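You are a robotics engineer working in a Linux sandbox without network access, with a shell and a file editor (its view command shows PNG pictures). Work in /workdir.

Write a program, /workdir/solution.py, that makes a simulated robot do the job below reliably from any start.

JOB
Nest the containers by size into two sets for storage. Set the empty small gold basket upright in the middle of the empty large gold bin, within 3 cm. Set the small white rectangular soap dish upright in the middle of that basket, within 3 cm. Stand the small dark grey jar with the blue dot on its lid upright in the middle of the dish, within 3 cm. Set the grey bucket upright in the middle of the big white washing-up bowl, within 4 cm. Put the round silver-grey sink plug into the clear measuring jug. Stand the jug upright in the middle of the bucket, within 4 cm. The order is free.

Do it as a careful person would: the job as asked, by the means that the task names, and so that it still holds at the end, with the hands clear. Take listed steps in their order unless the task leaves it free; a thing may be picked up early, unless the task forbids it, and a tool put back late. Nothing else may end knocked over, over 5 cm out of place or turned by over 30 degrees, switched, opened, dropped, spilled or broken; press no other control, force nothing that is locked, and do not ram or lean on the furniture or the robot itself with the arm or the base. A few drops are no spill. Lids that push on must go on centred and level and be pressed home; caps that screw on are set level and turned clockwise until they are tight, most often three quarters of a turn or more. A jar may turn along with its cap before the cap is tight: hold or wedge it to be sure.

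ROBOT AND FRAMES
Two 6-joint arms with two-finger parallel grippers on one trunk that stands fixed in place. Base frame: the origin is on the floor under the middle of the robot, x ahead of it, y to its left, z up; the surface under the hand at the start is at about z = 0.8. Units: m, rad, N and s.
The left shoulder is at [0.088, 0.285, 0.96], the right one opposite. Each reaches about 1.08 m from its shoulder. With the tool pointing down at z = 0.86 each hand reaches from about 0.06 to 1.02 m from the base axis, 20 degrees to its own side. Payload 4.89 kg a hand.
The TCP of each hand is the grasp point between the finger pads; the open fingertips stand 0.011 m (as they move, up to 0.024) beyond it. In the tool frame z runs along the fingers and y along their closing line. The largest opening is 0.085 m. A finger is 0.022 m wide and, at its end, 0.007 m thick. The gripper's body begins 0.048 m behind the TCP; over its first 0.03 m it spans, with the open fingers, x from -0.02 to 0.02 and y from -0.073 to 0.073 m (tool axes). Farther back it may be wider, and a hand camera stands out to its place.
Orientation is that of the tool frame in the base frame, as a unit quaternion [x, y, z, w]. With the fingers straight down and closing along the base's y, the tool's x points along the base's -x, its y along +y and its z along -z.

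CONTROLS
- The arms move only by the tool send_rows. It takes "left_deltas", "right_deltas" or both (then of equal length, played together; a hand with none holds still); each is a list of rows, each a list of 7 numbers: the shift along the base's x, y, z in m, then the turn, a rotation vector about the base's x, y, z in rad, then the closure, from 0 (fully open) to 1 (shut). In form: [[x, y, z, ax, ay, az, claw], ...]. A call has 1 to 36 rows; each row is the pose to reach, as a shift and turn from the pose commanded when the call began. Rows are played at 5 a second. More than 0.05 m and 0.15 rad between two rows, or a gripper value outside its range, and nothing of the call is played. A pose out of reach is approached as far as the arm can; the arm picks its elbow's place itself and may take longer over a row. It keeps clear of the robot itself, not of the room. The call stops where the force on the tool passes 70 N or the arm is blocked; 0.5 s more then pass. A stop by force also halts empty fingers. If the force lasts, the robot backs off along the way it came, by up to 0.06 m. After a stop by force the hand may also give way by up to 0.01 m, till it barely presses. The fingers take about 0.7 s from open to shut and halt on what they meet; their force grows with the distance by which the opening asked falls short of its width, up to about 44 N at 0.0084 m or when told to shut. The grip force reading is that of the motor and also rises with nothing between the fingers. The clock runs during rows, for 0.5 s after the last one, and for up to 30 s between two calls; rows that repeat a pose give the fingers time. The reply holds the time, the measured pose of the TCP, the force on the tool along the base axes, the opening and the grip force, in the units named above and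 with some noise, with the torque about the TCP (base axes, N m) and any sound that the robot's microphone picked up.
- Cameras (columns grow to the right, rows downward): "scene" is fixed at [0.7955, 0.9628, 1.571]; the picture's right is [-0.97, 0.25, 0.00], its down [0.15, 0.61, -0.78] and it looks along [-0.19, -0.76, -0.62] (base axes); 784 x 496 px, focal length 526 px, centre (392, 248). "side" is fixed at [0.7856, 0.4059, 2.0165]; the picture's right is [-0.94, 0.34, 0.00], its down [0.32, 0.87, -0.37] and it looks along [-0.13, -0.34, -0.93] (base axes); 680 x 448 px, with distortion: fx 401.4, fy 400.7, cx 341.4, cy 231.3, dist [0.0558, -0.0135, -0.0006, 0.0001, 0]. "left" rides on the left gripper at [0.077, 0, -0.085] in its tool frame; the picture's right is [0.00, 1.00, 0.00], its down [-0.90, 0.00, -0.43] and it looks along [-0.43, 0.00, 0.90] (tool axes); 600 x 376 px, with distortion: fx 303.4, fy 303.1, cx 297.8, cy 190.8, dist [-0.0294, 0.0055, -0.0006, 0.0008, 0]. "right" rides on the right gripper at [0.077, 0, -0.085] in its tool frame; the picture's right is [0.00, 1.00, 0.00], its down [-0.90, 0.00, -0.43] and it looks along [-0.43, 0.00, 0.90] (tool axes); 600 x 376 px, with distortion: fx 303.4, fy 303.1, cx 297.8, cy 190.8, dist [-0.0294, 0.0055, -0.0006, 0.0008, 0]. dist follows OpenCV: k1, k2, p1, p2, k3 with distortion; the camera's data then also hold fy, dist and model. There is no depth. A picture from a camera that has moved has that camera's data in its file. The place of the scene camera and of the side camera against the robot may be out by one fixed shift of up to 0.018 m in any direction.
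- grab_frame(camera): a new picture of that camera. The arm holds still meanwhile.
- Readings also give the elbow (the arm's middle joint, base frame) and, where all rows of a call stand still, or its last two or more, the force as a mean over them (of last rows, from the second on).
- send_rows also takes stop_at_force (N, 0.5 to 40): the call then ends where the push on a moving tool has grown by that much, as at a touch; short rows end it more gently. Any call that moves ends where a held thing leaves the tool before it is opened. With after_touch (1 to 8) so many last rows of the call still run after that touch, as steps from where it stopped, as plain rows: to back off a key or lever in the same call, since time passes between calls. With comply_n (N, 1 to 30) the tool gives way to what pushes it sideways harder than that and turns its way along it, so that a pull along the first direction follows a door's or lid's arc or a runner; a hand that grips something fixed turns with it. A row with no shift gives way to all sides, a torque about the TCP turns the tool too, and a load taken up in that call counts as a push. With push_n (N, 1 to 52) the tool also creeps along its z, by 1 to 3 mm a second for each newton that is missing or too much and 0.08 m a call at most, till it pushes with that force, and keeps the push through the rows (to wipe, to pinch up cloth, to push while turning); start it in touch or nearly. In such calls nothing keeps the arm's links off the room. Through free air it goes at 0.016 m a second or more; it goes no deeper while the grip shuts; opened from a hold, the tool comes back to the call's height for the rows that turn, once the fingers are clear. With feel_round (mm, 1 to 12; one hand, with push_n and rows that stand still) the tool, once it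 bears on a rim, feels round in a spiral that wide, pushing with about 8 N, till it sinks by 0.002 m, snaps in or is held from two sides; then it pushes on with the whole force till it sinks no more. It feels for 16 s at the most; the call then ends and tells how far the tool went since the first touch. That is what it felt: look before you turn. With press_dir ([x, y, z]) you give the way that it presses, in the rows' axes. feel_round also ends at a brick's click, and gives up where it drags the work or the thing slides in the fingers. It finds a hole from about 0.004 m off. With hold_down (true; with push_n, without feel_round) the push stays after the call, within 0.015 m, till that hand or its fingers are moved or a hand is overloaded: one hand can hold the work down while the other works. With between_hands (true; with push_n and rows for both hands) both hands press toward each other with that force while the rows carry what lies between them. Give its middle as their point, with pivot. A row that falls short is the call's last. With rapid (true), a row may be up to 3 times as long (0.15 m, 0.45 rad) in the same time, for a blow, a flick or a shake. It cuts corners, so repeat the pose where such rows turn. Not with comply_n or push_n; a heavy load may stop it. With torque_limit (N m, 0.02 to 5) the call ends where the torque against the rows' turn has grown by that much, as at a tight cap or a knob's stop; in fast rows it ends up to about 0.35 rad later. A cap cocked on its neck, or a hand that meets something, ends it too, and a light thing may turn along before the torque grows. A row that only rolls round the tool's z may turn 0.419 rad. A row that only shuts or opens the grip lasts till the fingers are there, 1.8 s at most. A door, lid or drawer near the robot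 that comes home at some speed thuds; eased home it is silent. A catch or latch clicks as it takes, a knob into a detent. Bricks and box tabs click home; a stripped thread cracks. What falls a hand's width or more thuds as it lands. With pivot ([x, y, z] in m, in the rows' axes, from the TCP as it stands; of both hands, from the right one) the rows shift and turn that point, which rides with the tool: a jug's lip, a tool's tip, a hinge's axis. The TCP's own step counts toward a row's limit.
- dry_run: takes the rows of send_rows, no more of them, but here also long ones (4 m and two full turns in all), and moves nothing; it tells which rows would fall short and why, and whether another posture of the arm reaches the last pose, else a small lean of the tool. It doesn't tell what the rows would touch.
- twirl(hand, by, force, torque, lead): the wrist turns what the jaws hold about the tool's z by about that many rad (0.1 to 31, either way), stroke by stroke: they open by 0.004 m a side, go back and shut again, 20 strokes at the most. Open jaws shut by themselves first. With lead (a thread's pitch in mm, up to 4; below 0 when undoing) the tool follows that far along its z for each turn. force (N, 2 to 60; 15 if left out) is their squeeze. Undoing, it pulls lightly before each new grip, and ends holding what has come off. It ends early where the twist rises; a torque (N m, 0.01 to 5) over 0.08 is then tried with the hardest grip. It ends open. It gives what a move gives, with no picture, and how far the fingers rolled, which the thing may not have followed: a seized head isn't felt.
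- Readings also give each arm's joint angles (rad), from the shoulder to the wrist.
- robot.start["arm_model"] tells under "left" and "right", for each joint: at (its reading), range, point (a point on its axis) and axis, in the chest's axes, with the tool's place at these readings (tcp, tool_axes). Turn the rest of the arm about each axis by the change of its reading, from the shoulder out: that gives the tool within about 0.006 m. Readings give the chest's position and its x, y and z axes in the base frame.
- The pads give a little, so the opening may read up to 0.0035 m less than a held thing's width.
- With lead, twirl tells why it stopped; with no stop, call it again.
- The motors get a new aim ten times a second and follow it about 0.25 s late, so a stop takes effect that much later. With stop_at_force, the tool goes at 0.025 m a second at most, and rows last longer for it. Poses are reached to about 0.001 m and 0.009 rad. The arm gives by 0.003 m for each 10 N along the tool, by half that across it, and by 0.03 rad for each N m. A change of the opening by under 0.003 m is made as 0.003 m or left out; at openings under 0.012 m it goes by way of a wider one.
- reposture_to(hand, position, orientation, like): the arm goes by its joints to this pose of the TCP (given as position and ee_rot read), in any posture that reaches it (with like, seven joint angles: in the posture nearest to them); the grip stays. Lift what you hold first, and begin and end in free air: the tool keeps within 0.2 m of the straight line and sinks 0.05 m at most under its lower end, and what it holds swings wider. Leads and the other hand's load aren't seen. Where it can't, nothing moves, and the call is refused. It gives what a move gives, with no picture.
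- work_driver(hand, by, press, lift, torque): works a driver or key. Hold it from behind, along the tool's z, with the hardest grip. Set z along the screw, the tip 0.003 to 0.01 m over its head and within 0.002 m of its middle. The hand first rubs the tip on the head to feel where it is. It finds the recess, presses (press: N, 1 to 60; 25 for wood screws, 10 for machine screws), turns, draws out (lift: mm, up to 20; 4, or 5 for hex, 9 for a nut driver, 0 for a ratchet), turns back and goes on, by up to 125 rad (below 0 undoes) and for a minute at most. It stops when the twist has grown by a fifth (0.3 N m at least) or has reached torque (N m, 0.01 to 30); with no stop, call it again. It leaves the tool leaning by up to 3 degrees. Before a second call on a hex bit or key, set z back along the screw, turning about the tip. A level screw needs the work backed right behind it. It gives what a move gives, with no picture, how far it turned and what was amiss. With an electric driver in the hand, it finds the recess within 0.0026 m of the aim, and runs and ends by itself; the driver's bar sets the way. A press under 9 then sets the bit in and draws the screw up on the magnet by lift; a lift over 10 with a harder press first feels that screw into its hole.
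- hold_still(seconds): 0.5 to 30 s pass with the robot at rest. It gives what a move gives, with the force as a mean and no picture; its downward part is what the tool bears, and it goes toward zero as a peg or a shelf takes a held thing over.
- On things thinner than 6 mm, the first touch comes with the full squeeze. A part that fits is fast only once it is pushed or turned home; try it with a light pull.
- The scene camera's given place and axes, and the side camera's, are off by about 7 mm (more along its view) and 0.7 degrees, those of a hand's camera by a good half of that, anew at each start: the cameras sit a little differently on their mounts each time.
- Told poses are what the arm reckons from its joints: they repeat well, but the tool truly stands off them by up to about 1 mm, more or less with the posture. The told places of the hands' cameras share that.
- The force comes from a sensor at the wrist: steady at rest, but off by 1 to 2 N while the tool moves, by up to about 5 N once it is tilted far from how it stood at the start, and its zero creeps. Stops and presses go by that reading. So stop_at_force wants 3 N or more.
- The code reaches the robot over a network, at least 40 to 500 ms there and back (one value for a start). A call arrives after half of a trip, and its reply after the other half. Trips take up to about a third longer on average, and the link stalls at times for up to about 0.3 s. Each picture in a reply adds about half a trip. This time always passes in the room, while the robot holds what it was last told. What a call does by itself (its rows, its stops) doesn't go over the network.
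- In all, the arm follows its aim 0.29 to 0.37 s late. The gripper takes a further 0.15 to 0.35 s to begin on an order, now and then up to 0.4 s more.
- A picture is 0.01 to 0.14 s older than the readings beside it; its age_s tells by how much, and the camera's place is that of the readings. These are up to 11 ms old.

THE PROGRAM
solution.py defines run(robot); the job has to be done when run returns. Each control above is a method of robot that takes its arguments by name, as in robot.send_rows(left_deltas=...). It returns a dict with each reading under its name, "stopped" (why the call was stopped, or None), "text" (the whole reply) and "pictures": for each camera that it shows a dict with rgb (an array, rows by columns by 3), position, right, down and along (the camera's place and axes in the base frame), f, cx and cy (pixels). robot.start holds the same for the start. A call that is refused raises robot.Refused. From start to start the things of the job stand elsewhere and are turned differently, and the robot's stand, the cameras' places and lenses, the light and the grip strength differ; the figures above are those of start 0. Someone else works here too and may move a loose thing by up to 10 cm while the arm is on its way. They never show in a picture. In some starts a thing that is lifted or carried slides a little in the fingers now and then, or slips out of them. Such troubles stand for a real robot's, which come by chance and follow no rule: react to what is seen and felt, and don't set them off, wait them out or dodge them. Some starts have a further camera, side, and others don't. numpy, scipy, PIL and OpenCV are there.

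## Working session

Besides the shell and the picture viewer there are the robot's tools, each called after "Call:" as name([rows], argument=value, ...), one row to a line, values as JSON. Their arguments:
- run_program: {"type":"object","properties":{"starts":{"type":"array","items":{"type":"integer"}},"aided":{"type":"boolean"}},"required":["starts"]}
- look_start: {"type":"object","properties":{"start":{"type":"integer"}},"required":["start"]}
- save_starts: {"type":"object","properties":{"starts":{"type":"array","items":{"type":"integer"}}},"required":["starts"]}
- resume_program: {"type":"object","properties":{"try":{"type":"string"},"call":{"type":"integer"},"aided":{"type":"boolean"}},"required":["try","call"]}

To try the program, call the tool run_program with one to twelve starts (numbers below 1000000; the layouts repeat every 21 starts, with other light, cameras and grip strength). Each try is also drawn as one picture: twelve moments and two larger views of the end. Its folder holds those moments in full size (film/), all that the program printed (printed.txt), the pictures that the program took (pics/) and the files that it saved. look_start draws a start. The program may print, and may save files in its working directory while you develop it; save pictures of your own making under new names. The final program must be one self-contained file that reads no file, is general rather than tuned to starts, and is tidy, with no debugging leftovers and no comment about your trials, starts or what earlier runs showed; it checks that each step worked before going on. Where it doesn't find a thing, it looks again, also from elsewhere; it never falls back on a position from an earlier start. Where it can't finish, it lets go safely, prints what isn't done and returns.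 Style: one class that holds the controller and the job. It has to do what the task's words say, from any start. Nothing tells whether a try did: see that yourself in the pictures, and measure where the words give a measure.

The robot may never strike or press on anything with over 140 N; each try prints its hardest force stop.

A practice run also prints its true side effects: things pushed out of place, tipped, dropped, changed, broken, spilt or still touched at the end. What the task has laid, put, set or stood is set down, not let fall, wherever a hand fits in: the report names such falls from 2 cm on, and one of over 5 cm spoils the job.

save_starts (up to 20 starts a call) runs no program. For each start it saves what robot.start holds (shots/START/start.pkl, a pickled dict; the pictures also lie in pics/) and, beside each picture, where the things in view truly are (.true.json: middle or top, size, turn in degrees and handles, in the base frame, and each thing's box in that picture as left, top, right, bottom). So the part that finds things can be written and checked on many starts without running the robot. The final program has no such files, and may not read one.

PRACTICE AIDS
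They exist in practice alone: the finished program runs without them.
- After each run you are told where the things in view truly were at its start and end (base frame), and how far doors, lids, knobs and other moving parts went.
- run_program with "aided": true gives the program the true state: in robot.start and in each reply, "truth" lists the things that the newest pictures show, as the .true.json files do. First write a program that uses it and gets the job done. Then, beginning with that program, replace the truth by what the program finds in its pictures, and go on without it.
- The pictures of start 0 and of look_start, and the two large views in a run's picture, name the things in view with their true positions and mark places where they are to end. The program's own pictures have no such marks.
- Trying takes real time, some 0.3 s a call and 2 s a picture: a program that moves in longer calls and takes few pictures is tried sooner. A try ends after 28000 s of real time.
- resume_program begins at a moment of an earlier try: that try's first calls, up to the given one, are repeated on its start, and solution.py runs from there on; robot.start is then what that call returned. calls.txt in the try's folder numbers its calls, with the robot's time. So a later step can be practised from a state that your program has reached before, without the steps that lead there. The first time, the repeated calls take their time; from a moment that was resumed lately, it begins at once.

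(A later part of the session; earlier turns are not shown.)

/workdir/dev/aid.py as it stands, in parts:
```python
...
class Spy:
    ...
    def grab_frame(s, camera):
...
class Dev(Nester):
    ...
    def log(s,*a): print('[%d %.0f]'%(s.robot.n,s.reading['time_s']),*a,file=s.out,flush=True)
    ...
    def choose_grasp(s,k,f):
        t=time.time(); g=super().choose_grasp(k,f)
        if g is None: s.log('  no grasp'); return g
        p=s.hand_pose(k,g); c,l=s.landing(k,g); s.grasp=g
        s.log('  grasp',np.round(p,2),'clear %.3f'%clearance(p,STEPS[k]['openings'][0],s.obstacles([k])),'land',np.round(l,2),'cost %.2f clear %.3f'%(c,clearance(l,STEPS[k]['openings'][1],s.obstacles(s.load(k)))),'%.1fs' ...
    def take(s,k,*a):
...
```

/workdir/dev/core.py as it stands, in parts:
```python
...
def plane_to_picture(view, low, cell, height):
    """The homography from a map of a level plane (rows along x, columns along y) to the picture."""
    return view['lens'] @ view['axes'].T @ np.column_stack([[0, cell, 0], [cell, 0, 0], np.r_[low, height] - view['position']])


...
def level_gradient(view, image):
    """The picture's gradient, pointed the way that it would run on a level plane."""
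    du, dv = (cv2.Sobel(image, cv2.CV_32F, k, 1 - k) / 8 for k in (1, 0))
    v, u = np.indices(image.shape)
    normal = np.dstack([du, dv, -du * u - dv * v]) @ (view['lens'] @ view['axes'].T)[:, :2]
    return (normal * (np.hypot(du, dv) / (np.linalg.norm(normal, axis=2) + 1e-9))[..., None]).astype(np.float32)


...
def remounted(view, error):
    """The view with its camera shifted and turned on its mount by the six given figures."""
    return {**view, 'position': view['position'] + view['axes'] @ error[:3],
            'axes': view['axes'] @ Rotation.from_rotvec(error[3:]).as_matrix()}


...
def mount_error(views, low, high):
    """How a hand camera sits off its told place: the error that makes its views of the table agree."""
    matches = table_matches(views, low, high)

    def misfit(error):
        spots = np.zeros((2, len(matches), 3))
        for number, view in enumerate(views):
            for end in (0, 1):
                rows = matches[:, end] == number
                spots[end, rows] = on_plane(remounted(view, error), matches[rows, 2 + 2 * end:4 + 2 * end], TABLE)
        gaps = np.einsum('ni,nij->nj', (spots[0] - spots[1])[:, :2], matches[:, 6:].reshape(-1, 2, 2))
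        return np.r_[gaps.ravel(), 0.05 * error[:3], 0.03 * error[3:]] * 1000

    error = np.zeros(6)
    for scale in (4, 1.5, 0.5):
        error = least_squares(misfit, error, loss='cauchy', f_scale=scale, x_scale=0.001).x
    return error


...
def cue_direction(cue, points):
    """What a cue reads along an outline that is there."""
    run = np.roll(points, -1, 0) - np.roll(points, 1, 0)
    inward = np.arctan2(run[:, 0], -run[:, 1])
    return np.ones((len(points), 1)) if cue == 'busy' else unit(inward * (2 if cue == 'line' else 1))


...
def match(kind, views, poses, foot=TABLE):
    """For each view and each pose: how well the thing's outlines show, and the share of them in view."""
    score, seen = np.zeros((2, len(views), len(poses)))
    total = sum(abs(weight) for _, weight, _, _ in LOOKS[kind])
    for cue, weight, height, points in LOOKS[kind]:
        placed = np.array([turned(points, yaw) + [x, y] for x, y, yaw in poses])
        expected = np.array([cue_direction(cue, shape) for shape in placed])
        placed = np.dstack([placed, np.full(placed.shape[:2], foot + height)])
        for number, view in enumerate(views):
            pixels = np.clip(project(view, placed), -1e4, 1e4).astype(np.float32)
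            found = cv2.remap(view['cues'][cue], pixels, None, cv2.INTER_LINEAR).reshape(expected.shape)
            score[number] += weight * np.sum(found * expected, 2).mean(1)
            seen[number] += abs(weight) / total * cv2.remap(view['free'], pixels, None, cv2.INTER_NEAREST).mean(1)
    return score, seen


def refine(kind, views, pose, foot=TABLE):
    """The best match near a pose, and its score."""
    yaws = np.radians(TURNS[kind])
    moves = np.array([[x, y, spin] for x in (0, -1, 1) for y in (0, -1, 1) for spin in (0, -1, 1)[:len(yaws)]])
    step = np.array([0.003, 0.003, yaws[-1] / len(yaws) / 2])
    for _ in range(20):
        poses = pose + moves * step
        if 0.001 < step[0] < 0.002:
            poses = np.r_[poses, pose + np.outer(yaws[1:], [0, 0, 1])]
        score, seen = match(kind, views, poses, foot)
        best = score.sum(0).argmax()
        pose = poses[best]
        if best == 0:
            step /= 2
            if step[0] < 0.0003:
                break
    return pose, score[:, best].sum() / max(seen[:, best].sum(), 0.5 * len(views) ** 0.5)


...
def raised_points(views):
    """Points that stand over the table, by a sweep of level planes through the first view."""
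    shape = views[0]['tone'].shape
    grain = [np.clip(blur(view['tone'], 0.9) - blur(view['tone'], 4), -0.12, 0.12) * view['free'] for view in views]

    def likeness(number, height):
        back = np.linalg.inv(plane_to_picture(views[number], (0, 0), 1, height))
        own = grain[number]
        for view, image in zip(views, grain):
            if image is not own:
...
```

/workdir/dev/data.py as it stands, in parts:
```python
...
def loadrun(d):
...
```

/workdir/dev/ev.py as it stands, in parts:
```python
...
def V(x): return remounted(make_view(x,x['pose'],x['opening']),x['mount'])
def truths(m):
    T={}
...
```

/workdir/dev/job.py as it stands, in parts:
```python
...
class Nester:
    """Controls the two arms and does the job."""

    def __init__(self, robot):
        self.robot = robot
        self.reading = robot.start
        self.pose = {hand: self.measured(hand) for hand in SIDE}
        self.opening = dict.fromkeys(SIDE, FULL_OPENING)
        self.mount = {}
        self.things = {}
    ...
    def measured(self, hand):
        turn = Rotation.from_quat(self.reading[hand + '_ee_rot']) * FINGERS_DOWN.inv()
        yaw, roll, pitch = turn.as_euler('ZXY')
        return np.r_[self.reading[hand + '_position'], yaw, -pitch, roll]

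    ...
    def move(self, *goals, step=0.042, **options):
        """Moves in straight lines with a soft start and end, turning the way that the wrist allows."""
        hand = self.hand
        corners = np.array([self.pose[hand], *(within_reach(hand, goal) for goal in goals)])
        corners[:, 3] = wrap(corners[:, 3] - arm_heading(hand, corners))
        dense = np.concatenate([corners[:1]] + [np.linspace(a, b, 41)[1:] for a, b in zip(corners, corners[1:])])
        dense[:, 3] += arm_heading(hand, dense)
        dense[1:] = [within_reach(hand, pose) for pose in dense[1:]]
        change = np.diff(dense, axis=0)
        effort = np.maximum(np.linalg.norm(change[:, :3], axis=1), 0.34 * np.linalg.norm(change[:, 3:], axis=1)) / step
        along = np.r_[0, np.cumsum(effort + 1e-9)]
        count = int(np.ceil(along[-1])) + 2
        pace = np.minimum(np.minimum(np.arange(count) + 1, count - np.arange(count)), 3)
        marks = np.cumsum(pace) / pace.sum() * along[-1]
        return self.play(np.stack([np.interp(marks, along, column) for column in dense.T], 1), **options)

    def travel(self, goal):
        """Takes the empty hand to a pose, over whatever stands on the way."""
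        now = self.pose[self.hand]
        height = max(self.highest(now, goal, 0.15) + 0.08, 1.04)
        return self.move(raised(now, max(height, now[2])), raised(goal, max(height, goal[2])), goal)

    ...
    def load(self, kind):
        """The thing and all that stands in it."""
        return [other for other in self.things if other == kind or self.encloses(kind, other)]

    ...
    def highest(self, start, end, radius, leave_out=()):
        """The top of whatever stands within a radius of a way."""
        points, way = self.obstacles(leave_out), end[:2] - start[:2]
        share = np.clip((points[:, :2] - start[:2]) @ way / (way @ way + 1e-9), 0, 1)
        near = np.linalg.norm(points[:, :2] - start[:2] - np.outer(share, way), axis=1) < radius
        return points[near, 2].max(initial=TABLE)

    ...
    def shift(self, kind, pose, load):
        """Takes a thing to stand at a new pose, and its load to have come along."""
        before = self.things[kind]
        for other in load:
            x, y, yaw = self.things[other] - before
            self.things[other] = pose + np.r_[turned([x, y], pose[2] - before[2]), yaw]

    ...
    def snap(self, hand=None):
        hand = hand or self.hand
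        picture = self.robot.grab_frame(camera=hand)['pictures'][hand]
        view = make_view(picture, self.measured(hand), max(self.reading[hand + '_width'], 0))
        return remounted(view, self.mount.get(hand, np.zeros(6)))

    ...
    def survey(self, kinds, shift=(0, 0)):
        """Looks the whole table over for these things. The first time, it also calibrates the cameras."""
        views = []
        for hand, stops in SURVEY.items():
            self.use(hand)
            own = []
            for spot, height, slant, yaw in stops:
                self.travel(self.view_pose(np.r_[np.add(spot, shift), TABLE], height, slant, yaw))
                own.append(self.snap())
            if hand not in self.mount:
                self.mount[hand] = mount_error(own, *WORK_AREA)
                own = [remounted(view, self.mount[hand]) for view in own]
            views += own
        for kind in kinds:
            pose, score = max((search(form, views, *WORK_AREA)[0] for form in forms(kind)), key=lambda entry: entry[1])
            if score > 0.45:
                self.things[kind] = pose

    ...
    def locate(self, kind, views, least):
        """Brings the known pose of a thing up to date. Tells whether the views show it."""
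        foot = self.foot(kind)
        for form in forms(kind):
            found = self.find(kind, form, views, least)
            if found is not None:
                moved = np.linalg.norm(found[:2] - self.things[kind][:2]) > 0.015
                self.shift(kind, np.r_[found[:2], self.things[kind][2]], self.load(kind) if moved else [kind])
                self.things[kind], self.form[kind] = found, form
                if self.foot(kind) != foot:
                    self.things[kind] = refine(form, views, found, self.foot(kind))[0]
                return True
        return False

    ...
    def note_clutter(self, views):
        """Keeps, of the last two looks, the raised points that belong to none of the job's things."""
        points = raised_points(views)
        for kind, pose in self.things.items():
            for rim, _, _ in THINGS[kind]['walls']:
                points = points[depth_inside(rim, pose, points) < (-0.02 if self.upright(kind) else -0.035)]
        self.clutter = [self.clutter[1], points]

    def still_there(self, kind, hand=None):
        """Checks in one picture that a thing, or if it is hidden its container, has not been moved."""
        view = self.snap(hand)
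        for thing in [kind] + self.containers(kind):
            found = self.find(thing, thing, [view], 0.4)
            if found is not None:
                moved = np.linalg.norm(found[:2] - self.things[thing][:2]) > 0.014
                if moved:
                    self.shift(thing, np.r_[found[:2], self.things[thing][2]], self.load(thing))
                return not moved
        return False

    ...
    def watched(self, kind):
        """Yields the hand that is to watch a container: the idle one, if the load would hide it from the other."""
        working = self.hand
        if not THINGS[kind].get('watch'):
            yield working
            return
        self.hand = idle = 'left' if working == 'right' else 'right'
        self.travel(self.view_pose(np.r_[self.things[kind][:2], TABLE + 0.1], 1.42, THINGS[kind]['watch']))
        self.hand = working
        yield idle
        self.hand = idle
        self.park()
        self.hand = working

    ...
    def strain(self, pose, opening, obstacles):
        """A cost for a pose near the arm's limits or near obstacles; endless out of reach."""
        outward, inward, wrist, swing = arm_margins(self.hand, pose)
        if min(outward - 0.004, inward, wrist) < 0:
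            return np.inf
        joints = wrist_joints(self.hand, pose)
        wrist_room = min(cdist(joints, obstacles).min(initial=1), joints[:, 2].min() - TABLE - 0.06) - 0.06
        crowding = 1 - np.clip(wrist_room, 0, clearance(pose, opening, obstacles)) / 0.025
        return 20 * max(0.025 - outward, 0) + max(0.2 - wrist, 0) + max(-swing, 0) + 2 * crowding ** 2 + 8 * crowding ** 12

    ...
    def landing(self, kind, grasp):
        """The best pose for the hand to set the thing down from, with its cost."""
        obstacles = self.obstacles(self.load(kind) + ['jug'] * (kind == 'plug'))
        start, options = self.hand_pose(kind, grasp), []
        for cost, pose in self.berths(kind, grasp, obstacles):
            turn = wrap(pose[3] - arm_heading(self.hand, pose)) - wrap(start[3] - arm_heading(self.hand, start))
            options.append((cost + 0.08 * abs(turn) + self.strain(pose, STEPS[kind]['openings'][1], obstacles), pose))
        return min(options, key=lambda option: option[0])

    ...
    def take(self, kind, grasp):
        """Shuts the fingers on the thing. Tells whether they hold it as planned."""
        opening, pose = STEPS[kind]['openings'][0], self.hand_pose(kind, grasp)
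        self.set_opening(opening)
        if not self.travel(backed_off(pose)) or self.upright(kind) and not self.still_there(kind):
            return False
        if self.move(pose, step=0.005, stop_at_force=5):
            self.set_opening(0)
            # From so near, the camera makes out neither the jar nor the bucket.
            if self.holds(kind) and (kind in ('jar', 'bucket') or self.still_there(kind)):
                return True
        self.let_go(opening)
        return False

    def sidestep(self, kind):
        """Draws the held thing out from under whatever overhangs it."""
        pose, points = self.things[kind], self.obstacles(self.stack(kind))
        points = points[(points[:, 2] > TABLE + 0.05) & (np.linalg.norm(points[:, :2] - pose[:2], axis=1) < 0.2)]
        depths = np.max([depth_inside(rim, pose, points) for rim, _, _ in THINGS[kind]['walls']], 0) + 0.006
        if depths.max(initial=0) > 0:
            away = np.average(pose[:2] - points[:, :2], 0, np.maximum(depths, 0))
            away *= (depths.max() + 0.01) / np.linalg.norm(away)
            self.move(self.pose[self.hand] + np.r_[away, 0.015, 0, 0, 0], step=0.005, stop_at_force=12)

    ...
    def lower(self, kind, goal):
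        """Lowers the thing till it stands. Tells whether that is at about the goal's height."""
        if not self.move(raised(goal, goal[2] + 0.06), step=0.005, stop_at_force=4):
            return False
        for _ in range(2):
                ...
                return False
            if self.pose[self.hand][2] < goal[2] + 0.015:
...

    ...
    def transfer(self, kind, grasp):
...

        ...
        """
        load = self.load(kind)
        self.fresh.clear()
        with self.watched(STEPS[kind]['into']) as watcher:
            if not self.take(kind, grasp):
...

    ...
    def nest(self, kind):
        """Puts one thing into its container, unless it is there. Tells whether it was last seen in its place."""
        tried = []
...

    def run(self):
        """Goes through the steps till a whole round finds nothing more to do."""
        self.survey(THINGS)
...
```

View /workdir/view/a.png

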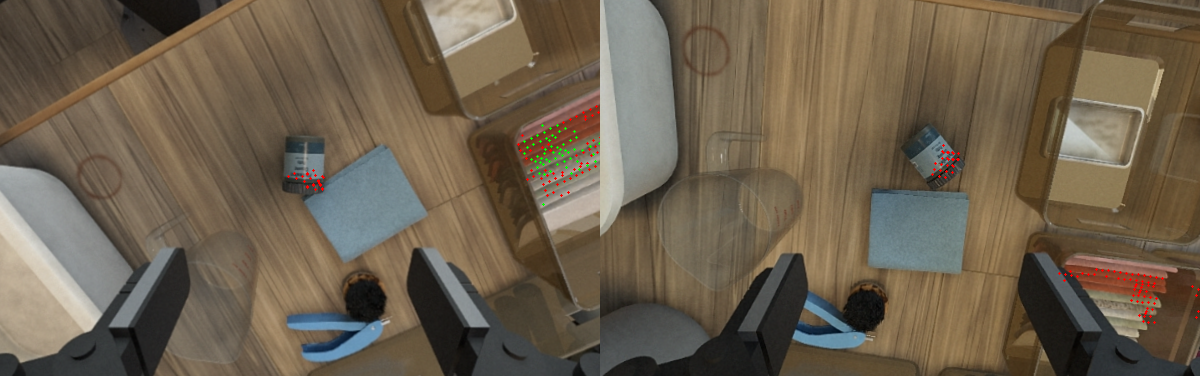

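```bash
cd /workdir/dev; cp core.py core_017.py; cat > f1.py <<'E'
"""Nests the containers on the table into two sets.

Things are found by matching their outlines in the hand cameras' pictures. Each one is then taken,
carried over what stands on the way, lowered till it is felt to stand, and looked at again.

A hand's pose is (x, y, z, yaw, lean, roll). At no lean and no roll the fingers point down and
close across the yaw heading, with the camera behind them; lean tips them toward that heading and
roll to its left. A thing's pose is (x, y, yaw). A grasp is a hand's pose in a thing's frame.
"""
from contextlib import contextmanager
from itertools import combinations, product
from typing import NamedTuple

import cv2
import numpy as np
from scipy.optimize import least_squares
from scipy.spatial import cKDTree
from scipy.spatial.distance import cdist
from scipy.spatial.transform import Rotation

TABLE = 0.8
WORK_AREA = (0.22, -0.72), (1.15, 0.68)
SIDE = {'left': 1, 'right': -1}
FULL_OPENING = 0.085
FINGERS_DOWN = Rotation.from_quat([0, 1, 0, 0])
CAMERA_ON_TOOL = np.array([0.077, 0.0, -0.085])
SIGHT_LEAN = 0.27       # angle from the fingers to the middle of the picture's unhidden part
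ARM_LENGTH = 0.817      # from the shoulder to the wrist's inner joint
WRIST_OFFSET = 0.1271   # of the wrist's outer joints from the plane of the arm
WRIST_RANGE = 3.0
SWING_RANGE = 0.5       # swung out farther, an arm's shoulder sweeps over the table's edge
AMPLE_ROOM = 0.025
ROWS_PER_CALL = 36
MOST_TRIES = 8


# Geometry

def wrap(angle):
    return (angle + np.pi) % (2 * np.pi) - np.pi


def unit(angle):
    return np.stack([np.cos(angle), np.sin(angle)], -1)


def turned(points, angle):
    """Points (..., 2 or 3) turned about the vertical."""
    out = np.array(points, float)
    c, s = np.cos(angle), np.sin(angle)
    out[..., :2] = out[..., :2] @ np.array([[c, s], [-s, c]])
    return out


def outline(length, width=None, corner=None, spout=0.0, shift=0.0, spacing=0.003):
    """Points round a circle or a rounded rectangle (half sizes), with a spout toward -x, shifted along x."""
    width, corner = width or length, corner or length
    count = max(3, round(corner * np.pi / 2 / spacing))
    points = []
    for quarter in range(4):
        along, across = (length, width) if quarter % 2 == 0 else (width, length)
        straight = np.arange(corner - across + spacing / 2, across - corner, spacing)
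        arc = [along - corner, across - corner] + corner * unit((np.arange(count) + 0.5) / count * np.pi / 2)
        points.append(turned(np.r_[np.c_[np.full(len(straight), along), straight], arc], quarter * np.pi / 2))
    points = np.concatenate(points)
    off_spout = np.abs(np.arctan2(points[:, 1], -points[:, 0]))
    return points * (1 + spout / length * np.exp(-(off_spout / 0.34) ** 1.5))[:, None] + [shift, 0]


def girdle(start, end, radius=0.027):
    """The heights and the outline of a band over a cylinder that lies along x."""
    points = outline((end - start) / 2, radius, 0.002, shift=(end + start) / 2)
    return radius + np.sqrt(np.maximum(radius ** 2 - points[:, 1] ** 2, 0)), points


def depth_inside(rim, pose, points):
    """How far each point lies inside an outline at a pose; below 0 outside it."""
    rim = (turned(rim, pose[2]) + pose[:2]).astype(np.float32)
    return np.array([cv2.pointPolygonTest(rim, (x, y), True) for x, y in points[:, :2]])


def with_columns(points):
    """The points, and more under each of them down to the table."""
    stacked = np.concatenate([points - [0, 0, drop] for drop in np.arange(0, 0.3, 0.015)])
    return stacked[stacked[:, 2] > TABLE]


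# The things and the steps

class Thing(NamedTuple):
    hand: str               # the hand that looks at it and carries it
    walls: list             # (outline at the top, its share at the foot, height), the main wall first
    floor: float = 0        # height of the floor inside, if it is a container
    eye: float = 1.25       # height to look at it from
    slant: float = 0.25     # of the two side views
    watch: tuple = None     # slant from which the idle hand watches it, where its load would hide it


class Step(NamedTuple):
    into: str
    within: tuple           # offsets along and across the container that count as its middle
    to_take: float          # opening of the hand
    to_release: float
    widths: tuple           # least and greatest opening of a good hold
    touch: float            # force that ends the set-down
    yaws: tuple             # of the hand against the container, in degrees
    aside: tuple = (0,)     # shifts of the thing away from the hand's side, to make room for the knuckles
    sag: float = 0          # angle by which the thing droops in the hold


ANY_YAW = tuple(range(0, 360, 15))

THINGS = {  # smallest first
    'jar': Thing('left', [(outline(0.029), 1, 0.075)]),
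    'plug': Thing('right', [(outline(0.034), 1, 0.027)], eye=1.27),
    'dish': Thing('left', [(outline(0.063, 0.043, 0.012), 1, 0.02)], floor=0.005),
    'jug': Thing('right', [(outline(0.06, spout=0.012), 1, 0.145),
                           (outline(0.02, 0.011, 0.011, shift=0.082), 1, 0.132)], floor=0.007),
    'basket': Thing('left', [(outline(0.118, 0.089, 0.02), 0.885, 0.118), (outline(0.1225, 0.093, 0.025), 0.9, 0.118)],
                    floor=0.003),
    'bucket': Thing('right', [(outline(0.129), 0.735, 0.265), (outline(0.15), 0.75, 0.265)],
                    floor=0.004, eye=1.38, slant=0.22),
    'bin': Thing('left', [(outline(0.16, 0.137, 0.025), 0.885, 0.158), (outline(0.166, 0.141, 0.03), 0.9, 0.158)],
                 floor=0.003, eye=1.32, watch=(-0.35, -0.75)),
    'bowl': Thing('right', [(outline(0.161, 0.141, 0.063), 0.85, 0.15), (outline(0.18, 0.16, 0.08), 0.8, 0.15)],
                  floor=0.004, eye=1.34, slant=0.5, watch=(0.1, 0.85)),
}

STEPS = {  # in their order
    'dish': Step('basket', within=(0.023, 0.023), to_take=0.03, to_release=0.02, widths=(0.002, 0.012), touch=5,
                 yaws=(90, 270), aside=(0.004, 0.011, 0.018)),
    'jar': Step('dish', within=(0.024, 0.013), to_take=0.085, to_release=0.082, widths=(0.048, 0.07), touch=4.5,
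                yaws=ANY_YAW),
    'plug': Step('jug', within=(0.035, 0.035), to_take=0.04, to_release=0.029, widths=(0.012, 0.025), touch=4,
                 yaws=(90, 270)),
    'bucket': Step('bowl', within=(0.031, 0.031), to_take=0.06, to_release=0.045, widths=(0.002, 0.016), touch=7.5,
                   yaws=ANY_YAW),
    'jug': Step('bucket', within=(0.033, 0.033), to_take=0.035, to_release=0.018, widths=(0.002, 0.012), touch=6,
                yaws=ANY_YAW, aside=(0.02,)),
    'basket': Step('bin', within=(0.024, 0.024), to_take=0.04, to_release=0.022, widths=(0.002, 0.014), touch=7.5,
                   yaws=(-13, -7, 0, 7, 13, 167, 173, 180, 187, 193), aside=(0.012,), sag=0.19),
}

# How each form of a thing looks: (cue, weight, height over its foot, outline). A clear match scores about 1.
LOOKS = {
    'jar': [('line', 0.6, 0.075, outline(0.0285)),
            ('cooler', 0.2, 0.075, outline(0.029)),
            ('lighter', 0.2, 0.075, outline(0.013)),
            ('cooler', 0.25, 0.075, outline(0.014)),
            ('line', 0.4, 0.075, outline(0.0135))],
    'toppled jar': [('lighter', 0.33, *girdle(-0.013, 0.0197)),
                    ('cooler', 0.27, *girdle(-0.028, 0.02)),
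                    ('lighter', -0.2, *girdle(-0.035, -0.013)),
                    ('cooler', 0.2, *girdle(-0.028, -0.013)),
                    ('lighter', -0.2, *girdle(0.02, 0.04, 0.029))],
    'plug': [('cooler', 0.45, 0.004, outline(0.034)),
             ('line', 0.7, 0.003, outline(0.034)),
             ('line', 0.7, 0.011, outline(0.027)),
             ('line', 0.4, 0.021, outline(0.01))],
    'dish': [('lighter', 0.3, 0.017, outline(0.063, 0.043, 0.012)),
             ('lighter', -0.3, 0.017, outline(0.0585, 0.0385, 0.008)),
             ('cooler', 0.35, 0.017, outline(0.0635, 0.0435, 0.012)),
             ('line', 0.6, 0.017, outline(0.063, 0.043, 0.012))],
    'jug': [('line', 2.0, 0.145, outline(0.0575, spout=0.0125)),
            ('line', 0.8, 0.003, outline(0.049)),
            ('lighter', 0.2, 0.01, outline(0.047)),
            ('line', 0.3, 0.126, outline(0.005, 0.011, 0.005, shift=0.093)),
            ('line', 0.3, 0.04, outline(0.006, 0.011, 0.006, shift=0.093))],
    'basket': [('line', 0.9, 0.117, outline(0.1215, 0.092, 0.024)),
               ('cooler', -0.35, 0.116, outline(0.1185, 0.089, 0.021)),
               ('line', 0.7, 0.003, outline(0.1065, 0.0785, 0.012)),
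               ('lighter', 0.4, 0.004, outline(0.106, 0.078, 0.012)),
               ('busy', -0.6, 0.003, outline(0.08, 0.055, 0.02))],
    'bucket': [('cooler', 0.4, 0.263, outline(0.138, spout=0.008)),
               ('line', 1.1, 0.262, outline(0.1372, spout=0.008)),
               ('lighter', -0.3, 0.251, outline(0.1292, spout=0.006)),
               ('line', 0.9, 0.251, outline(0.1292, spout=0.006)),
               ('lighter', 0.35, 0.238, outline(0.009, 0.046, 0.005, shift=0.147))],
    'bin': [('line', 0.9, 0.157, outline(0.165, 0.14, 0.029)),
            ('cooler', -0.4, 0.157, outline(0.1635, 0.1385, 0.028)),
            ('line', 0.6, 0.003, outline(0.1395, 0.123, 0.012)),
            ('lighter', 0.35, 0.004, outline(0.1395, 0.123, 0.012)),
            ('busy', -0.6, 0.003, outline(0.08, 0.07, 0.02))],
    'bowl': [('lighter', 0.35, 0.148, outline(0.179, 0.159, 0.08)),
             ('cooler', 0.35, 0.148, outline(0.179, 0.159, 0.08)),
             ('line', 0.7, 0.148, outline(0.179, 0.159, 0.08)),
             ('line', 0.7, 0.148, outline(0.1615, 0.1415, 0.063))],
}

# The yaws, in degrees, at which each form is sought.
TURNS = {'jar': [0], 'toppled jar': range(0, 360, 10), 'plug': [0], 'dish': range(0, 180, 6), 'jug': range(0, 360, 15),
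         'basket': range(0, 180, 5), 'bucket': range(0, 360, 8), 'bin': range(0, 180, 5), 'bowl': range(0, 180, 5)}

# Views that cover the table: the spot to look at, the camera's height and slant, and the hand's yaw.
SURVEY = {
    'right': [((0.65, -0.45), 1.32, (0, 0), -1.6),
              ((0.52, -0.3), 1.38, (0, 0), 0),
              ((0.88, -0.22), 1.38, (-0.45, -0.1), 0.3),
              ((0.62, 0.0), 1.32, (0, -0.15), 1.6),
              ((0.85, -0.22), 1.36, (0, 0), 3.0)],
    'left': [((0.6, 0.25), 1.32, (0, 0), 1.4),
             ((0.45, 0.4), 1.38, (0, 0), 0),
             ((0.88, 0.2), 1.36, (-0.45, 0.1), -0.2),
             ((0.88, 0.22), 1.34, (0, 0), -2.8),
             ((0.5, 0.15), 1.32, (0, 0.2), -1.6)],
}


def forms(kind):
    return [form for form in (kind, 'toppled ' + kind) if form in LOOKS]


def surface(kind, pose, foot):
    """Points all over the walls of a thing."""
    rings = []
    for rim, taper, height in THINGS[kind].walls:
        for share in np.linspace(0, 1, int(height / 0.015) + 2):
            ring = turned(rim[::2], pose[2]) * (taper + (1 - taper) * share) + pose[:2]
            rings.append(np.c_[ring, np.full(len(ring), foot + height * share)])
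    return np.concatenate(rings)


def pinches(kind):
    """Places to pinch a container's wall: cost, the wall's bearing and distance, shift along it, height, lean, roll."""
    if kind == 'dish':
        for bearing, distance, room in (90, 0.0405, 0.036), (0, 0.0605, 0.016), (180, 0.0605, 0.016):
            for along, lean in product(np.linspace(-room, room, 5), (-0.14, -0.3)):
                cost = 20 * abs(along) + abs(bearing - 90) / 90 + 4 * abs(lean + 0.14)
                yield cost, bearing, distance, along, 0.033, lean, 0
    elif kind == 'basket':
        for along, lean in product((0, 0.02), (-0.44, -0.52, -0.6, -0.7)):
            yield 10 * along - 3 * lean, 90, 0.089, along, 0.107, lean, 0
    elif kind == 'jug':
        for bearing, lean in product((40, 60, 90), (-0.17, -0.27)):
            yield bearing / 150, bearing, 0.0585, 0, 0.136, lean, 0.07
    else:
        # The bucket is held on the half that its bail leaves free.
        for bearing, lean in product((107, 125, 143), (0, 0.3, 0.45, 0.6, -0.3, -0.6)):
            tilt = abs(lean)
            cost = abs(bearing - 125) / 100 + tilt
            yield cost, bearing, 0.129 + tilt / 300, 0, 0.235 + tilt / 60, lean, 0.15 + 0.22 * tilt


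def grasps(form):
    """The ways to hold a thing, each with a cost."""
    if form == 'toppled jar':
        # A hand that leans over the lid can stand the jar up; a steeper one can only fetch it from a tight spot.
        for lean in 0.45, 0.6, 0.75, -0.75, -0.9:
            yield abs(lean - 0.7) / 2, np.array([0.007, 0, 0.03, np.pi * (lean > 0), lean, 0])
        for yaw, lean in product((0, np.pi), (-0.15, -0.3)):
            yield 5, np.array([0, 0, 0.03, yaw, lean, 0])
    elif form in ('jar', 'plug'):
        # The jar is held by its sides, the plug by its knob between the fingertips.
        for yaw, lean in product(np.radians(ANY_YAW), np.linspace(-0.64, 0.64, 9)):
            if form == 'jar':
                yield 3 * abs(lean), np.r_[0, 0, 0.04 + 0.01 * abs(lean), yaw, lean, 0]
            else:
                yield 3 * abs(lean), np.r_[-0.021 * np.sin(lean) * unit(yaw), 0.04, yaw, lean, 0]
    else:
        for cost, bearing, distance, along, height, lean, roll in pinches(form):
            for normal, sense in product(np.radians([bearing, -bearing]), (1, -1)):
                yaw = normal + sense * np.pi / 2
                yield cost, np.r_[distance * unit(normal) + along * unit(yaw), height, yaw, lean, sense * roll]


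# The arms and the hands

def orientation(pose):
    pose = np.asarray(pose)
    return Rotation.from_euler('ZXY', pose[..., [3, 5, 4]] * [1, 1, -1]) * FINGERS_DOWN


def at_height(pose, height):
    return np.r_[pose[:2], height, pose[3:]]


def backed_off(pose):
    """The pose from which the fingers go straight in to the given one."""
    return np.r_[pose[:3] - orientation(pose).apply([0, 0, 0.075]), pose[3:]]


def shoulder(hand):
    return np.array([0.06, 0.42 * SIDE[hand], 0.96])


def arm_heading(hand, point):
    """Where the arm points when its wrist is over a point."""
    x, y = (point[..., :2] - shoulder(hand)[:2]).T
    return np.arctan2(y, x) + SIDE[hand] * np.arcsin(np.minimum(WRIST_OFFSET / np.hypot(x, y), 1))


def wrist_turn(hand, pose):
    return wrap(pose[..., 3] - arm_heading(hand, pose))


def wrist_joints(hand, pose):
    """The middles of the wrist's three joints, from the hand inward."""
    outer = pose[:3] - orientation(pose).apply([0, 0, 0.2421])
    across = np.r_[unit(arm_heading(hand, outer) + np.pi / 2), 0]
    link = np.cross(pose[:3] - outer, across)
    middle = outer - 0.1 * link / np.linalg.norm(link)
    return np.array([outer, middle, middle + WRIST_OFFSET * SIDE[hand] * across])


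def arm_margins(hand, pose):
    """What the arm has to spare at a pose: reach outward and inward (m), turn of the wrist, swing."""
    outer, middle, inner = wrist_joints(hand, pose)
    heading = arm_heading(hand, outer)
    ahead, left, _ = orientation(pose).inv().apply(middle - outer)
    return (ARM_LENGTH - np.linalg.norm(inner - shoulder(hand)), (outer - shoulder(hand))[:2] @ unit(heading) - 0.2,
            WRIST_RANGE - abs(np.arctan2(left, ahead)), SWING_RANGE - SIDE[hand] * heading)


def within_reach(hand, pose):
    """The pose, drawn in toward the shoulder as far as the arm needs."""
    pose = np.array(pose)
    while (spare := arm_margins(hand, pose)[0]) < 0.004:
        pose[:2] -= unit(arm_heading(hand, pose)) * (0.005 - spare)
    return pose


def hand_boxes(opening):
    """The hand as boxes in the tool frame, by their lower and upper corners: fingers, body, camera."""
    tip = 0.024 - 0.013 * (opening / FULL_OPENING) ** 2
    back = np.linspace(-tip, 0.092, 21)
    middle = (back[1:] + back[:-1]) / 2
    half = np.interp(middle, [-tip, 0.012, 0.027, 0.06, 0.072, 0.092],
                     np.array([0.009, 0.014, 0.03, 0.061, 0.061, 0.044])
                     + opening * np.array([0.5, 0.5, 0.5, 0.15, 0.13, 0.3]))
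    thick = np.interp(middle, [0.012, 0.025], [0.012, 0.018])
    return (np.r_[np.c_[-thick, -half, -back[1:]], [[-0.04, -0.042, -0.25], [-0.055, -0.022, -0.128]]],
            np.r_[np.c_[thick, half, -back[:-1]], [[0.04, 0.042, -0.068], [0.107, 0.022, -0.083]]])


def clearance(pose, opening, points):
    """How near the hand comes to any of the points on its way in to a pose, up to AMPLE_ROOM."""
    low, high = hand_boxes(opening)
    way = np.linspace(pose[:3], backed_off(pose)[:3], 4)
    points = points[np.linalg.norm(points[:, :2] - pose[:2], axis=1) < 0.25]
    local = np.concatenate([points - spot for spot in (*way, way[-1] + [0, 0, 0.05])]) @ orientation(pose).as_matrix()
    local = local[np.all((local > low.min(0) - AMPLE_ROOM) & (local < high.max(0) + AMPLE_ROOM), 1), None]
    return np.sqrt(np.sum((local - np.clip(local, low, high)) ** 2, 2).min(initial=AMPLE_ROOM ** 2))


E
cat > f2.py <<'E'
# Pictures

def project(view, points):
    local = (points - view['position']) @ view['axes'] @ view['lens'].T
    return local[..., :2] / np.maximum(local[..., 2:], 1e-3)


def on_plane(view, pixels, height):
    rays = np.c_[pixels, np.ones(len(pixels))] @ np.linalg.inv(view['lens']).T @ view['axes'].T
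    return view['position'] + rays * ((height - view['position'][2]) / rays[:, 2:])


def plane_to_picture(view, low, cell, height):
    """The homography from a map of a level plane (rows along x, columns along y) to the picture."""
    plane = np.column_stack([[0, cell, 0], [cell, 0, 0], np.r_[low, height] - view['position']])
    return view['lens'] @ view['axes'].T @ plane


def warp(image, homography, shape):
    return cv2.warpPerspective(image, homography, (shape[1], shape[0]), flags=cv2.INTER_LINEAR | cv2.WARP_INVERSE_MAP)


def blur(image, width):
    return cv2.GaussianBlur(image, (0, 0), width)


def level_gradient(view, image):
    """The picture's gradient, pointed the way that it would run on a level plane."""
    du, dv = (cv2.Sobel(image, cv2.CV_32F, k, 1 - k) / 8 for k in (1, 0))
    v, u = np.indices(image.shape)
    normal = np.dstack([du, dv, -du * u - dv * v]) @ (view['lens'] @ view['axes'].T)[:, :2]
    return (normal * (np.hypot(du, dv) / (np.linalg.norm(normal, axis=2) + 1e-9))[..., None]).astype(np.float32)


def edge_cues(view, colour):
    """Where a picture gets lighter or cooler, where lines run in it (by twice their angle) and where it is busy."""
    light = level_gradient(view, blur(colour.mean(2), 0.7))
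    cool = level_gradient(view, blur(colour[..., 2] - colour[..., 0], 1.0))
    light_power, cool_power = (np.sum(g * g, 2, keepdims=True) for g in (light, cool))
    line = sum(np.dstack([g[..., 0] ** 2 - g[..., 1] ** 2, 2 * g[..., 0] * g[..., 1]]) for g in (light, cool))
    line /= light_power + cool_power + 0.02 ** 2
    return {'lighter': light / np.sqrt(light_power + 0.03 ** 2), 'cooler': cool / np.sqrt(cool_power + 0.025 ** 2),
            'line': blur(line, 0.8) - blur(line, 5), 'busy': light_power / (light_power + 0.04 ** 2)}


def hidden_by(view, solids, margin):
    """The view without what some solids cover, each given by points all round it, and a margin in pixels."""
    cover = np.zeros_like(view['free'])
    for points in solids:
        ahead = points[(points - view['position']) @ view['axes'][:, 2] > 0.01]
        if len(ahead) > 2:
            cv2.fillConvexPoly(cover, cv2.convexHull(project(view, ahead).astype(np.int32)), 1)
    free = view['free'] * (1 - cv2.dilate(cover, np.ones((2 * margin + 1,) * 2)))
    return {**view, 'free': free, 'cues': {name: cue * free[..., None] for name, cue in view['cues'].items()}}


def make_view(picture, pose, opening):
    """An undistorted picture with its camera, its cues and the part of it that the fingers leave free."""
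    lens = np.array([[picture['f'], 0, picture['cx']], [0, picture.get('fy', picture['f']), picture['cy']], [0, 0, 1]])
    distortion, shape = np.array(picture.get('dist', np.zeros(5)), float), picture['rgb'].shape[:2]
    maps = cv2.initUndistortRectifyMap(lens, distortion, None, lens, shape[::-1], cv2.CV_32F)
    colour = np.log(picture['rgb'].astype(np.float32) + 16)
    colour = cv2.remap(colour, *maps, cv2.INTER_CUBIC, borderMode=cv2.BORDER_REPLICATE)
    view = {'lens': lens, 'position': np.array(picture['position']), 'tone': colour.mean(2),
            'axes': np.column_stack([picture['right'], picture['down'], picture['along']]),
            'free': np.ones(shape, np.float32)}
    view['cues'] = edge_cues(view, colour)
    fingers = [list(product((low[0], high[0]), (side * opening / 2, side * high[1]), (low[2], high[2])))
               for low, high in zip(*hand_boxes(opening)) if high[2] > -0.06 for side in (1, -1)]
    return hidden_by(view, [orientation(pose).apply(box) + pose[:3] for box in fingers], 7)


def remounted(view, error):
    """The view with its camera shifted and turned on its mount by the six given figures."""
    return {**view, 'position': view['position'] + view['axes'] @ error[:3],
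            'axes': view['axes'] @ Rotation.from_rotvec(error[3:]).as_matrix()}


def fine_peak(peak):
    """The top of a peak against the middle of its 3 x 3 cells, and a matrix that weighs it by its sharpness."""
    cross = (peak[0, 2] + peak[2, 0] - peak[0, 0] - peak[2, 2]) / 4
    sharpness, axes = np.linalg.eigh([[2 * peak[1, 1] - peak[0, 1] - peak[2, 1], cross],
                                      [cross, 2 * peak[1, 1] - peak[1, 0] - peak[1, 2]]])
    slope = np.array([peak[2, 1] - peak[0, 1], peak[1, 2] - peak[1, 0]]) / 2
    return axes @ (slope @ axes / np.maximum(sharpness, 0.02)), axes * np.clip(sharpness / 0.2, 0, 1)


def table_matches(views, low, high):
    """Spots of the table seen in two views, each as a row: the views' numbers, both pixels and a weight matrix."""
    cell, half, leeway = 0.0015, 14, 14
    shape = (np.subtract(high, low) / cell).astype(int)
    maps, usable = [], []
    for view in views:
        homography = plane_to_picture(view, low, cell, TABLE)
        tone = warp(view['tone'], homography, shape)
        maps.append(np.clip(blur(tone, 0.8) - blur(tone, 3), -0.06, 0.06))
        usable.append(cv2.erode(warp(view['free'], homography, shape), np.ones((2 * half + 1,) * 2)) > 0.99)
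    matches, far = [], half + leeway
    for second, first in combinations(range(len(views)), 2):
        for i, j in np.argwhere((usable[first] & usable[second])[far:-far:half, far:-far:half]) * half + far:
            fit = cv2.matchTemplate(maps[second][i - far:i + far + 1, j - far:j + far + 1],
                                    maps[first][i - half:i + half + 1, j - half:j + half + 1], cv2.TM_CCOEFF_NORMED)
            a, b = np.unravel_index(fit.argmax(), fit.shape)
            if fit[a, b] >= 0.7 and min(a, b) > 0 and max(a, b) < 2 * leeway:
                top, weights = fine_peak(fit[a - 1:a + 2, b - 1:b + 2].astype(float))
                spot = np.r_[np.array([i, j]) * cell + low, TABLE]
                twin = spot + np.r_[(top + [a, b] - leeway) * cell, 0]
                matches.append(np.r_[first, second, project(views[first], spot), project(views[second], twin),
                                     weights.ravel()])
    return np.reshape(matches, (-1, 10))


def mount_error(views, low, high):
    """How a hand camera sits off its told place: the error that makes its views of the table agree."""
    matches = table_matches(views, low, high)

    def misfit(error):
        spots = np.zeros((2, len(matches), 3))
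        for (number, view), end in product(enumerate(views), (0, 1)):
            rows = matches[:, end] == number
            spots[end, rows] = on_plane(remounted(view, error), matches[rows, 2 + 2 * end:4 + 2 * end], TABLE)
        gaps = np.einsum('ni,nij->nj', (spots[0] - spots[1])[:, :2], matches[:, 6:].reshape(-1, 2, 2))
        return np.r_[gaps.ravel(), 0.05 * error[:3], 0.03 * error[3:]] * 1000

    error = np.zeros(6)
    for scale in 4, 1.5, 0.5:
        error = least_squares(misfit, error, loss='cauchy', f_scale=scale, x_scale=0.001).x
    return error


# Finding things in pictures

def cue_direction(cue, points):
    """What a cue reads along an outline that is there."""
    tangent = np.roll(points, -1, 0) - np.roll(points, 1, 0)
    inward = np.arctan2(tangent[:, 0], -tangent[:, 1])
    return np.ones((len(points), 1)) if cue == 'busy' else unit(inward * (2 if cue == 'line' else 1))


def match(form, views, poses, foot=TABLE):
    """For each view and each pose: how well the thing's outlines show, and the share of them in view."""
    score, seen = np.zeros((2, len(views), len(poses)))
    total = sum(abs(weight) for _, weight, _, _ in LOOKS[form])
    for cue, weight, height, points in LOOKS[form]:
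        placed = np.array([turned(points, yaw) + [x, y] for x, y, yaw in poses])
        expected = np.array([cue_direction(cue, shape) for shape in placed])
        placed = np.dstack([placed, np.full(placed.shape[:2], foot + height)])
        for number, view in enumerate(views):
            pixels = np.clip(project(view, placed), -1e4, 1e4).astype(np.float32)
            found = cv2.remap(view['cues'][cue], pixels, None, cv2.INTER_LINEAR).reshape(expected.shape)
            score[number] += weight * np.sum(found * expected, 2).mean(1)
            seen[number] += abs(weight) / total * cv2.remap(view['free'], pixels, None, cv2.INTER_NEAREST).mean(1)
    return score, seen


def refine(form, views, pose, foot=TABLE):
    """The best match near a pose, and its score."""
    yaws = np.radians(TURNS[form])
    moves = np.array(list(product((0, -1, 1), (0, -1, 1), (0, -1, 1)[:len(yaws)])))
    step = np.array([0.003, 0.003, yaws[-1] / len(yaws) / 2])
    for _ in range(20):
        poses = pose + moves * step
        if 0.001 < step[0] < 0.002:
            # A nearly round thing shows its yaw only once its middle is known.
            poses = np.r_[poses, pose + np.outer(yaws[1:], [0, 0, 1])]
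        score, seen = match(form, views, poses, foot)
        best = score.sum(0).argmax()
        pose = poses[best]
        if best == 0:
            step /= 2
            if step[0] < 0.0003:
                break
    return pose, score[:, best].sum() / max(seen[:, best].sum(), 0.5 * len(views) ** 0.5)


def search(form, views, low, high, foot=TABLE, candidates=4):
    """The best match with its middle in a region, and its score."""
    cell = 0.004
    radius = int(max(np.linalg.norm(points, axis=1).max() for *_, points in LOOKS[form]) / cell) + 2
    shape = (np.subtract(high, low) / cell).astype(int) + 2 * radius + 1
    corner = np.array(low) - (radius + 0.25) * cell
    yaws = np.radians(TURNS[form])
    scores = np.zeros((len(yaws), *(shape - 2 * radius)), np.float32)
    for cue, weight, height, points in LOOKS[form]:
        homographies = [plane_to_picture(view, corner, cell / 2, foot + np.mean(height)) for view in views]
        field = sum(warp(view['cues'][cue], h, 2 * shape) for view, h in zip(views, homographies))
        cover = sum(warp(view['free'], h, 2 * shape) for view, h in zip(views, homographies))
        field = np.atleast_3d(field) / (cover[..., None] + 0.5)
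        field = blur(cv2.resize(field, None, fx=0.5, fy=0.5, interpolation=cv2.INTER_AREA), 0.6)
        for score, yaw in zip(scores, yaws):
            placed = turned(points, yaw)
            expected = cue_direction(cue, placed) * weight / len(placed)
            template = np.zeros((2 * radius + 1, 2 * radius + 1, expected.shape[1]), np.float32)
            np.add.at(template, tuple(np.round(placed / cell).astype(int).T + radius), expected)
            score += cv2.matchTemplate(field, template, cv2.TM_CCORR)
    found = []
    for _ in range(candidates):
        turn, i, j = np.unravel_index(scores.argmax(), scores.shape)
        found.append(refine(form, views, np.r_[np.array([i, j]) * cell + low, yaws[turn]], foot))
        scores[:, max(i - 4, 0):i + 5, max(j - 4, 0):j + 5] = -np.inf
    return max(found, key=lambda entry: entry[1])


def raised_points(views):
    """Points that stand over the table, by a sweep of level planes through the first view."""
    shape = views[0]['tone'].shape
    grain = [np.clip(blur(view['tone'], 0.9) - blur(view['tone'], 4), -0.12, 0.12) * view['free'] for view in views]

    def likenesses(number, height):
        back = np.linalg.inv(plane_to_picture(views[number], (0, 0), 1, height))
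        own = grain[number]
        for view, image in zip(views, grain):
            if image is not own:
                other = warp(image, plane_to_picture(view, (0, 0), 1, height) @ back, shape)
                both, first, second = (cv2.blur(power, (11, 11)) for power in (own * other, own * own, other * other))
                yield both / np.sqrt((first + 0.005 ** 2) * (second + 0.005 ** 2))

    eye = views[0]['position'][2]
    best, level = np.zeros((2, *shape), np.float32)
    for height in eye - 1 / np.linspace(1 / (eye - TABLE + 0.01), 1 / max(eye - TABLE - 0.2, 0.14), 100):
        alike = np.min(list(likenesses(0, height)), 0)
        level[alike > best] = height
        best = np.maximum(best, alike)
    sure = (best > 0.62) & (level > TABLE + 0.025) & (np.abs(level - cv2.medianBlur(level, 5)) < 0.004)
    rows, columns = np.nonzero(cv2.blur(sure.astype(np.float32), (7, 7)) * sure > 0.6)
    points = on_plane(views[0], np.c_[columns, rows], level[rows, columns][:, None])
    for number, view in enumerate(views):
        # Nothing stands where a view sees through to the table or the floor.
        alike = np.max([image for height in (0, TABLE, TABLE + 0.004) for image in likenesses(number, height)], 0)
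        seen_through = cv2.morphologyEx((alike > 0.55).astype(np.uint8), cv2.MORPH_OPEN, np.ones((7, 7)))
        columns, rows = np.clip(project(view, points), 0, np.subtract(shape[::-1], 1)).astype(int).T
        points = points[seen_through[rows, columns] == 0]
    cells, counts = np.unique(np.round(points / 0.008), axis=0, return_counts=True)
    cells = cells[counts * (eye - cells[:, 2] * 0.008) ** 2 > 1] * 0.008
    return cells[cKDTree(cells).query_ball_point(cells, 0.018, return_length=True) > 4]


E
cat > f3.py <<'E'
class Nester:
    """Controls the two arms and does the job."""

    def __init__(self, robot):
        self.robot = robot
        self.reading = robot.start
        self.hand = 'left'                                          # the hand at work
        self.pose = {hand: self.measured(hand) for hand in SIDE}    # as last commanded
        self.opening = dict.fromkeys(SIDE, FULL_OPENING)
        self.mount = {}                                             # error of each hand camera's told place
        self.things = {}                                            # poses
        self.form = {kind: kind for kind in THINGS}                 # standing or toppled
        self.origin = {}                                            # where each thing was first taken from
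        self.fresh = set()                                          # things seen since the last touch
        self.clutter = []                                           # points on other things
        self.tries = dict.fromkeys(STEPS, 0)

    # Moving

    def measured(self, hand):
        turn = Rotation.from_quat(self.reading[hand + '_ee_rot']) * FINGERS_DOWN.inv()
        yaw, roll, pitch = turn.as_euler('ZXY')
        return np.r_[self.reading[hand + '_position'], yaw, -pitch, roll]

    def play(self, poses, **options):
        """Sends the hand through the poses. Tells whether it came to the last one."""
        hand = self.hand
        for first in range(0, len(poses), ROWS_PER_CALL):
            part, start = np.array(poses[first:first + ROWS_PER_CALL]), self.pose[hand]
            turns = (orientation(part) * orientation(start).inv()).as_rotvec()
            rows = np.c_[part[:, :3] - start[:3], turns, np.full(len(part), 1 - self.opening[hand] / FULL_OPENING)]
            try:
                self.reading = self.robot.send_rows(**{hand + '_deltas': rows.tolist()}, **options)
            except self.robot.Refused:
                return False
            now, goal = self.measured(hand), part[-1]
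            miss = np.linalg.norm(now[:3] - goal[:3]) + 0.1 * (orientation(now) * orientation(goal).inv()).magnitude()
            if self.reading['stopped'] or miss > 0.012:
                self.pose[hand] = now
                return False
            self.pose[hand] = goal
        return True

    def move(self, *goals, step=0.042, **options):
        """Moves in straight lines with a soft start and end, turning the way that the wrist allows."""
        hand = self.hand
        corners = np.array([self.pose[hand], *(within_reach(hand, goal) for goal in goals)])
        corners[:, 3] = wrist_turn(hand, corners)
        way = np.concatenate([corners[:1]] + [np.linspace(a, b, 41)[1:] for a, b in zip(corners, corners[1:])])
        way[:, 3] += arm_heading(hand, way)
        way[1:] = [within_reach(hand, pose) for pose in way[1:]]
        change = np.diff(way, axis=0)
        lengths = np.maximum(np.linalg.norm(change[:, :3], axis=1), 0.34 * np.linalg.norm(change[:, 3:], axis=1))
        along = np.r_[0, np.cumsum(lengths / step + 1e-9)]
        count = int(np.ceil(along[-1])) + 2
        pace = np.minimum(np.minimum(np.arange(count) + 1, count - np.arange(count)), 3)
        marks = np.cumsum(pace) / pace.sum() * along[-1]
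        return self.play(np.stack([np.interp(marks, along, column) for column in way.T], 1), **options)

    def travel(self, goal):
        """Takes the empty hand to a pose, over whatever stands on the way."""
        now = self.pose[self.hand]
        height = max(self.highest(now, goal, 0.15) + 0.08, TABLE + 0.24)
        return self.move(at_height(now, max(height, now[2])), at_height(goal, max(height, goal[2])), goal)

    def set_opening(self, opening):
        self.opening[self.hand] = opening
        self.play([self.pose[self.hand]] * 2)

    def park(self):
        self.travel(np.array([0.44, 0.47 * SIDE[self.hand], 1.25, 0, 0, 0]))

    def use(self, hand):
        if hand != self.hand:
            self.park()
            self.hand = hand

    # What is known of the table

    def encloses(self, container, kind):
        order = list(THINGS)
        if not THINGS[container].floor or order.index(container) <= order.index(kind):
            return False
        rim, taper, _ = THINGS[container].walls[0]
        return depth_inside(rim * taper, self.things[container], self.things[kind][None]).item() > 0

    def containers(self, kind):
        """All that the thing stands in, from the inside out."""
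        return [other for other in THINGS if other in self.things and self.encloses(other, kind)]

    def load(self, kind):
        """The thing and all that stands in it."""
        return [other for other in self.things if other == kind or self.encloses(kind, other)]

    def stack(self, kind):
        return self.load(kind) + self.containers(kind)

    def foot(self, kind):
        return TABLE + sum(THINGS[other].floor for other in self.containers(kind))

    def upright(self, kind):
        return self.form[kind] == kind

    def in_place(self, kind):
        container = self.things[STEPS[kind].into]
        offset = turned(self.things[kind][:2] - container[:2], -container[2])
        return self.upright(kind) and np.linalg.norm(offset / STEPS[kind].within) < 1

    def obstacles(self, leave_out=()):
        walls = [surface(kind, pose, self.foot(kind)) for kind, pose in self.things.items() if kind not in leave_out]
        return np.concatenate([np.zeros((0, 3)), *map(with_columns, self.clutter), *walls])

    def highest(self, start, end, radius, leave_out=()):
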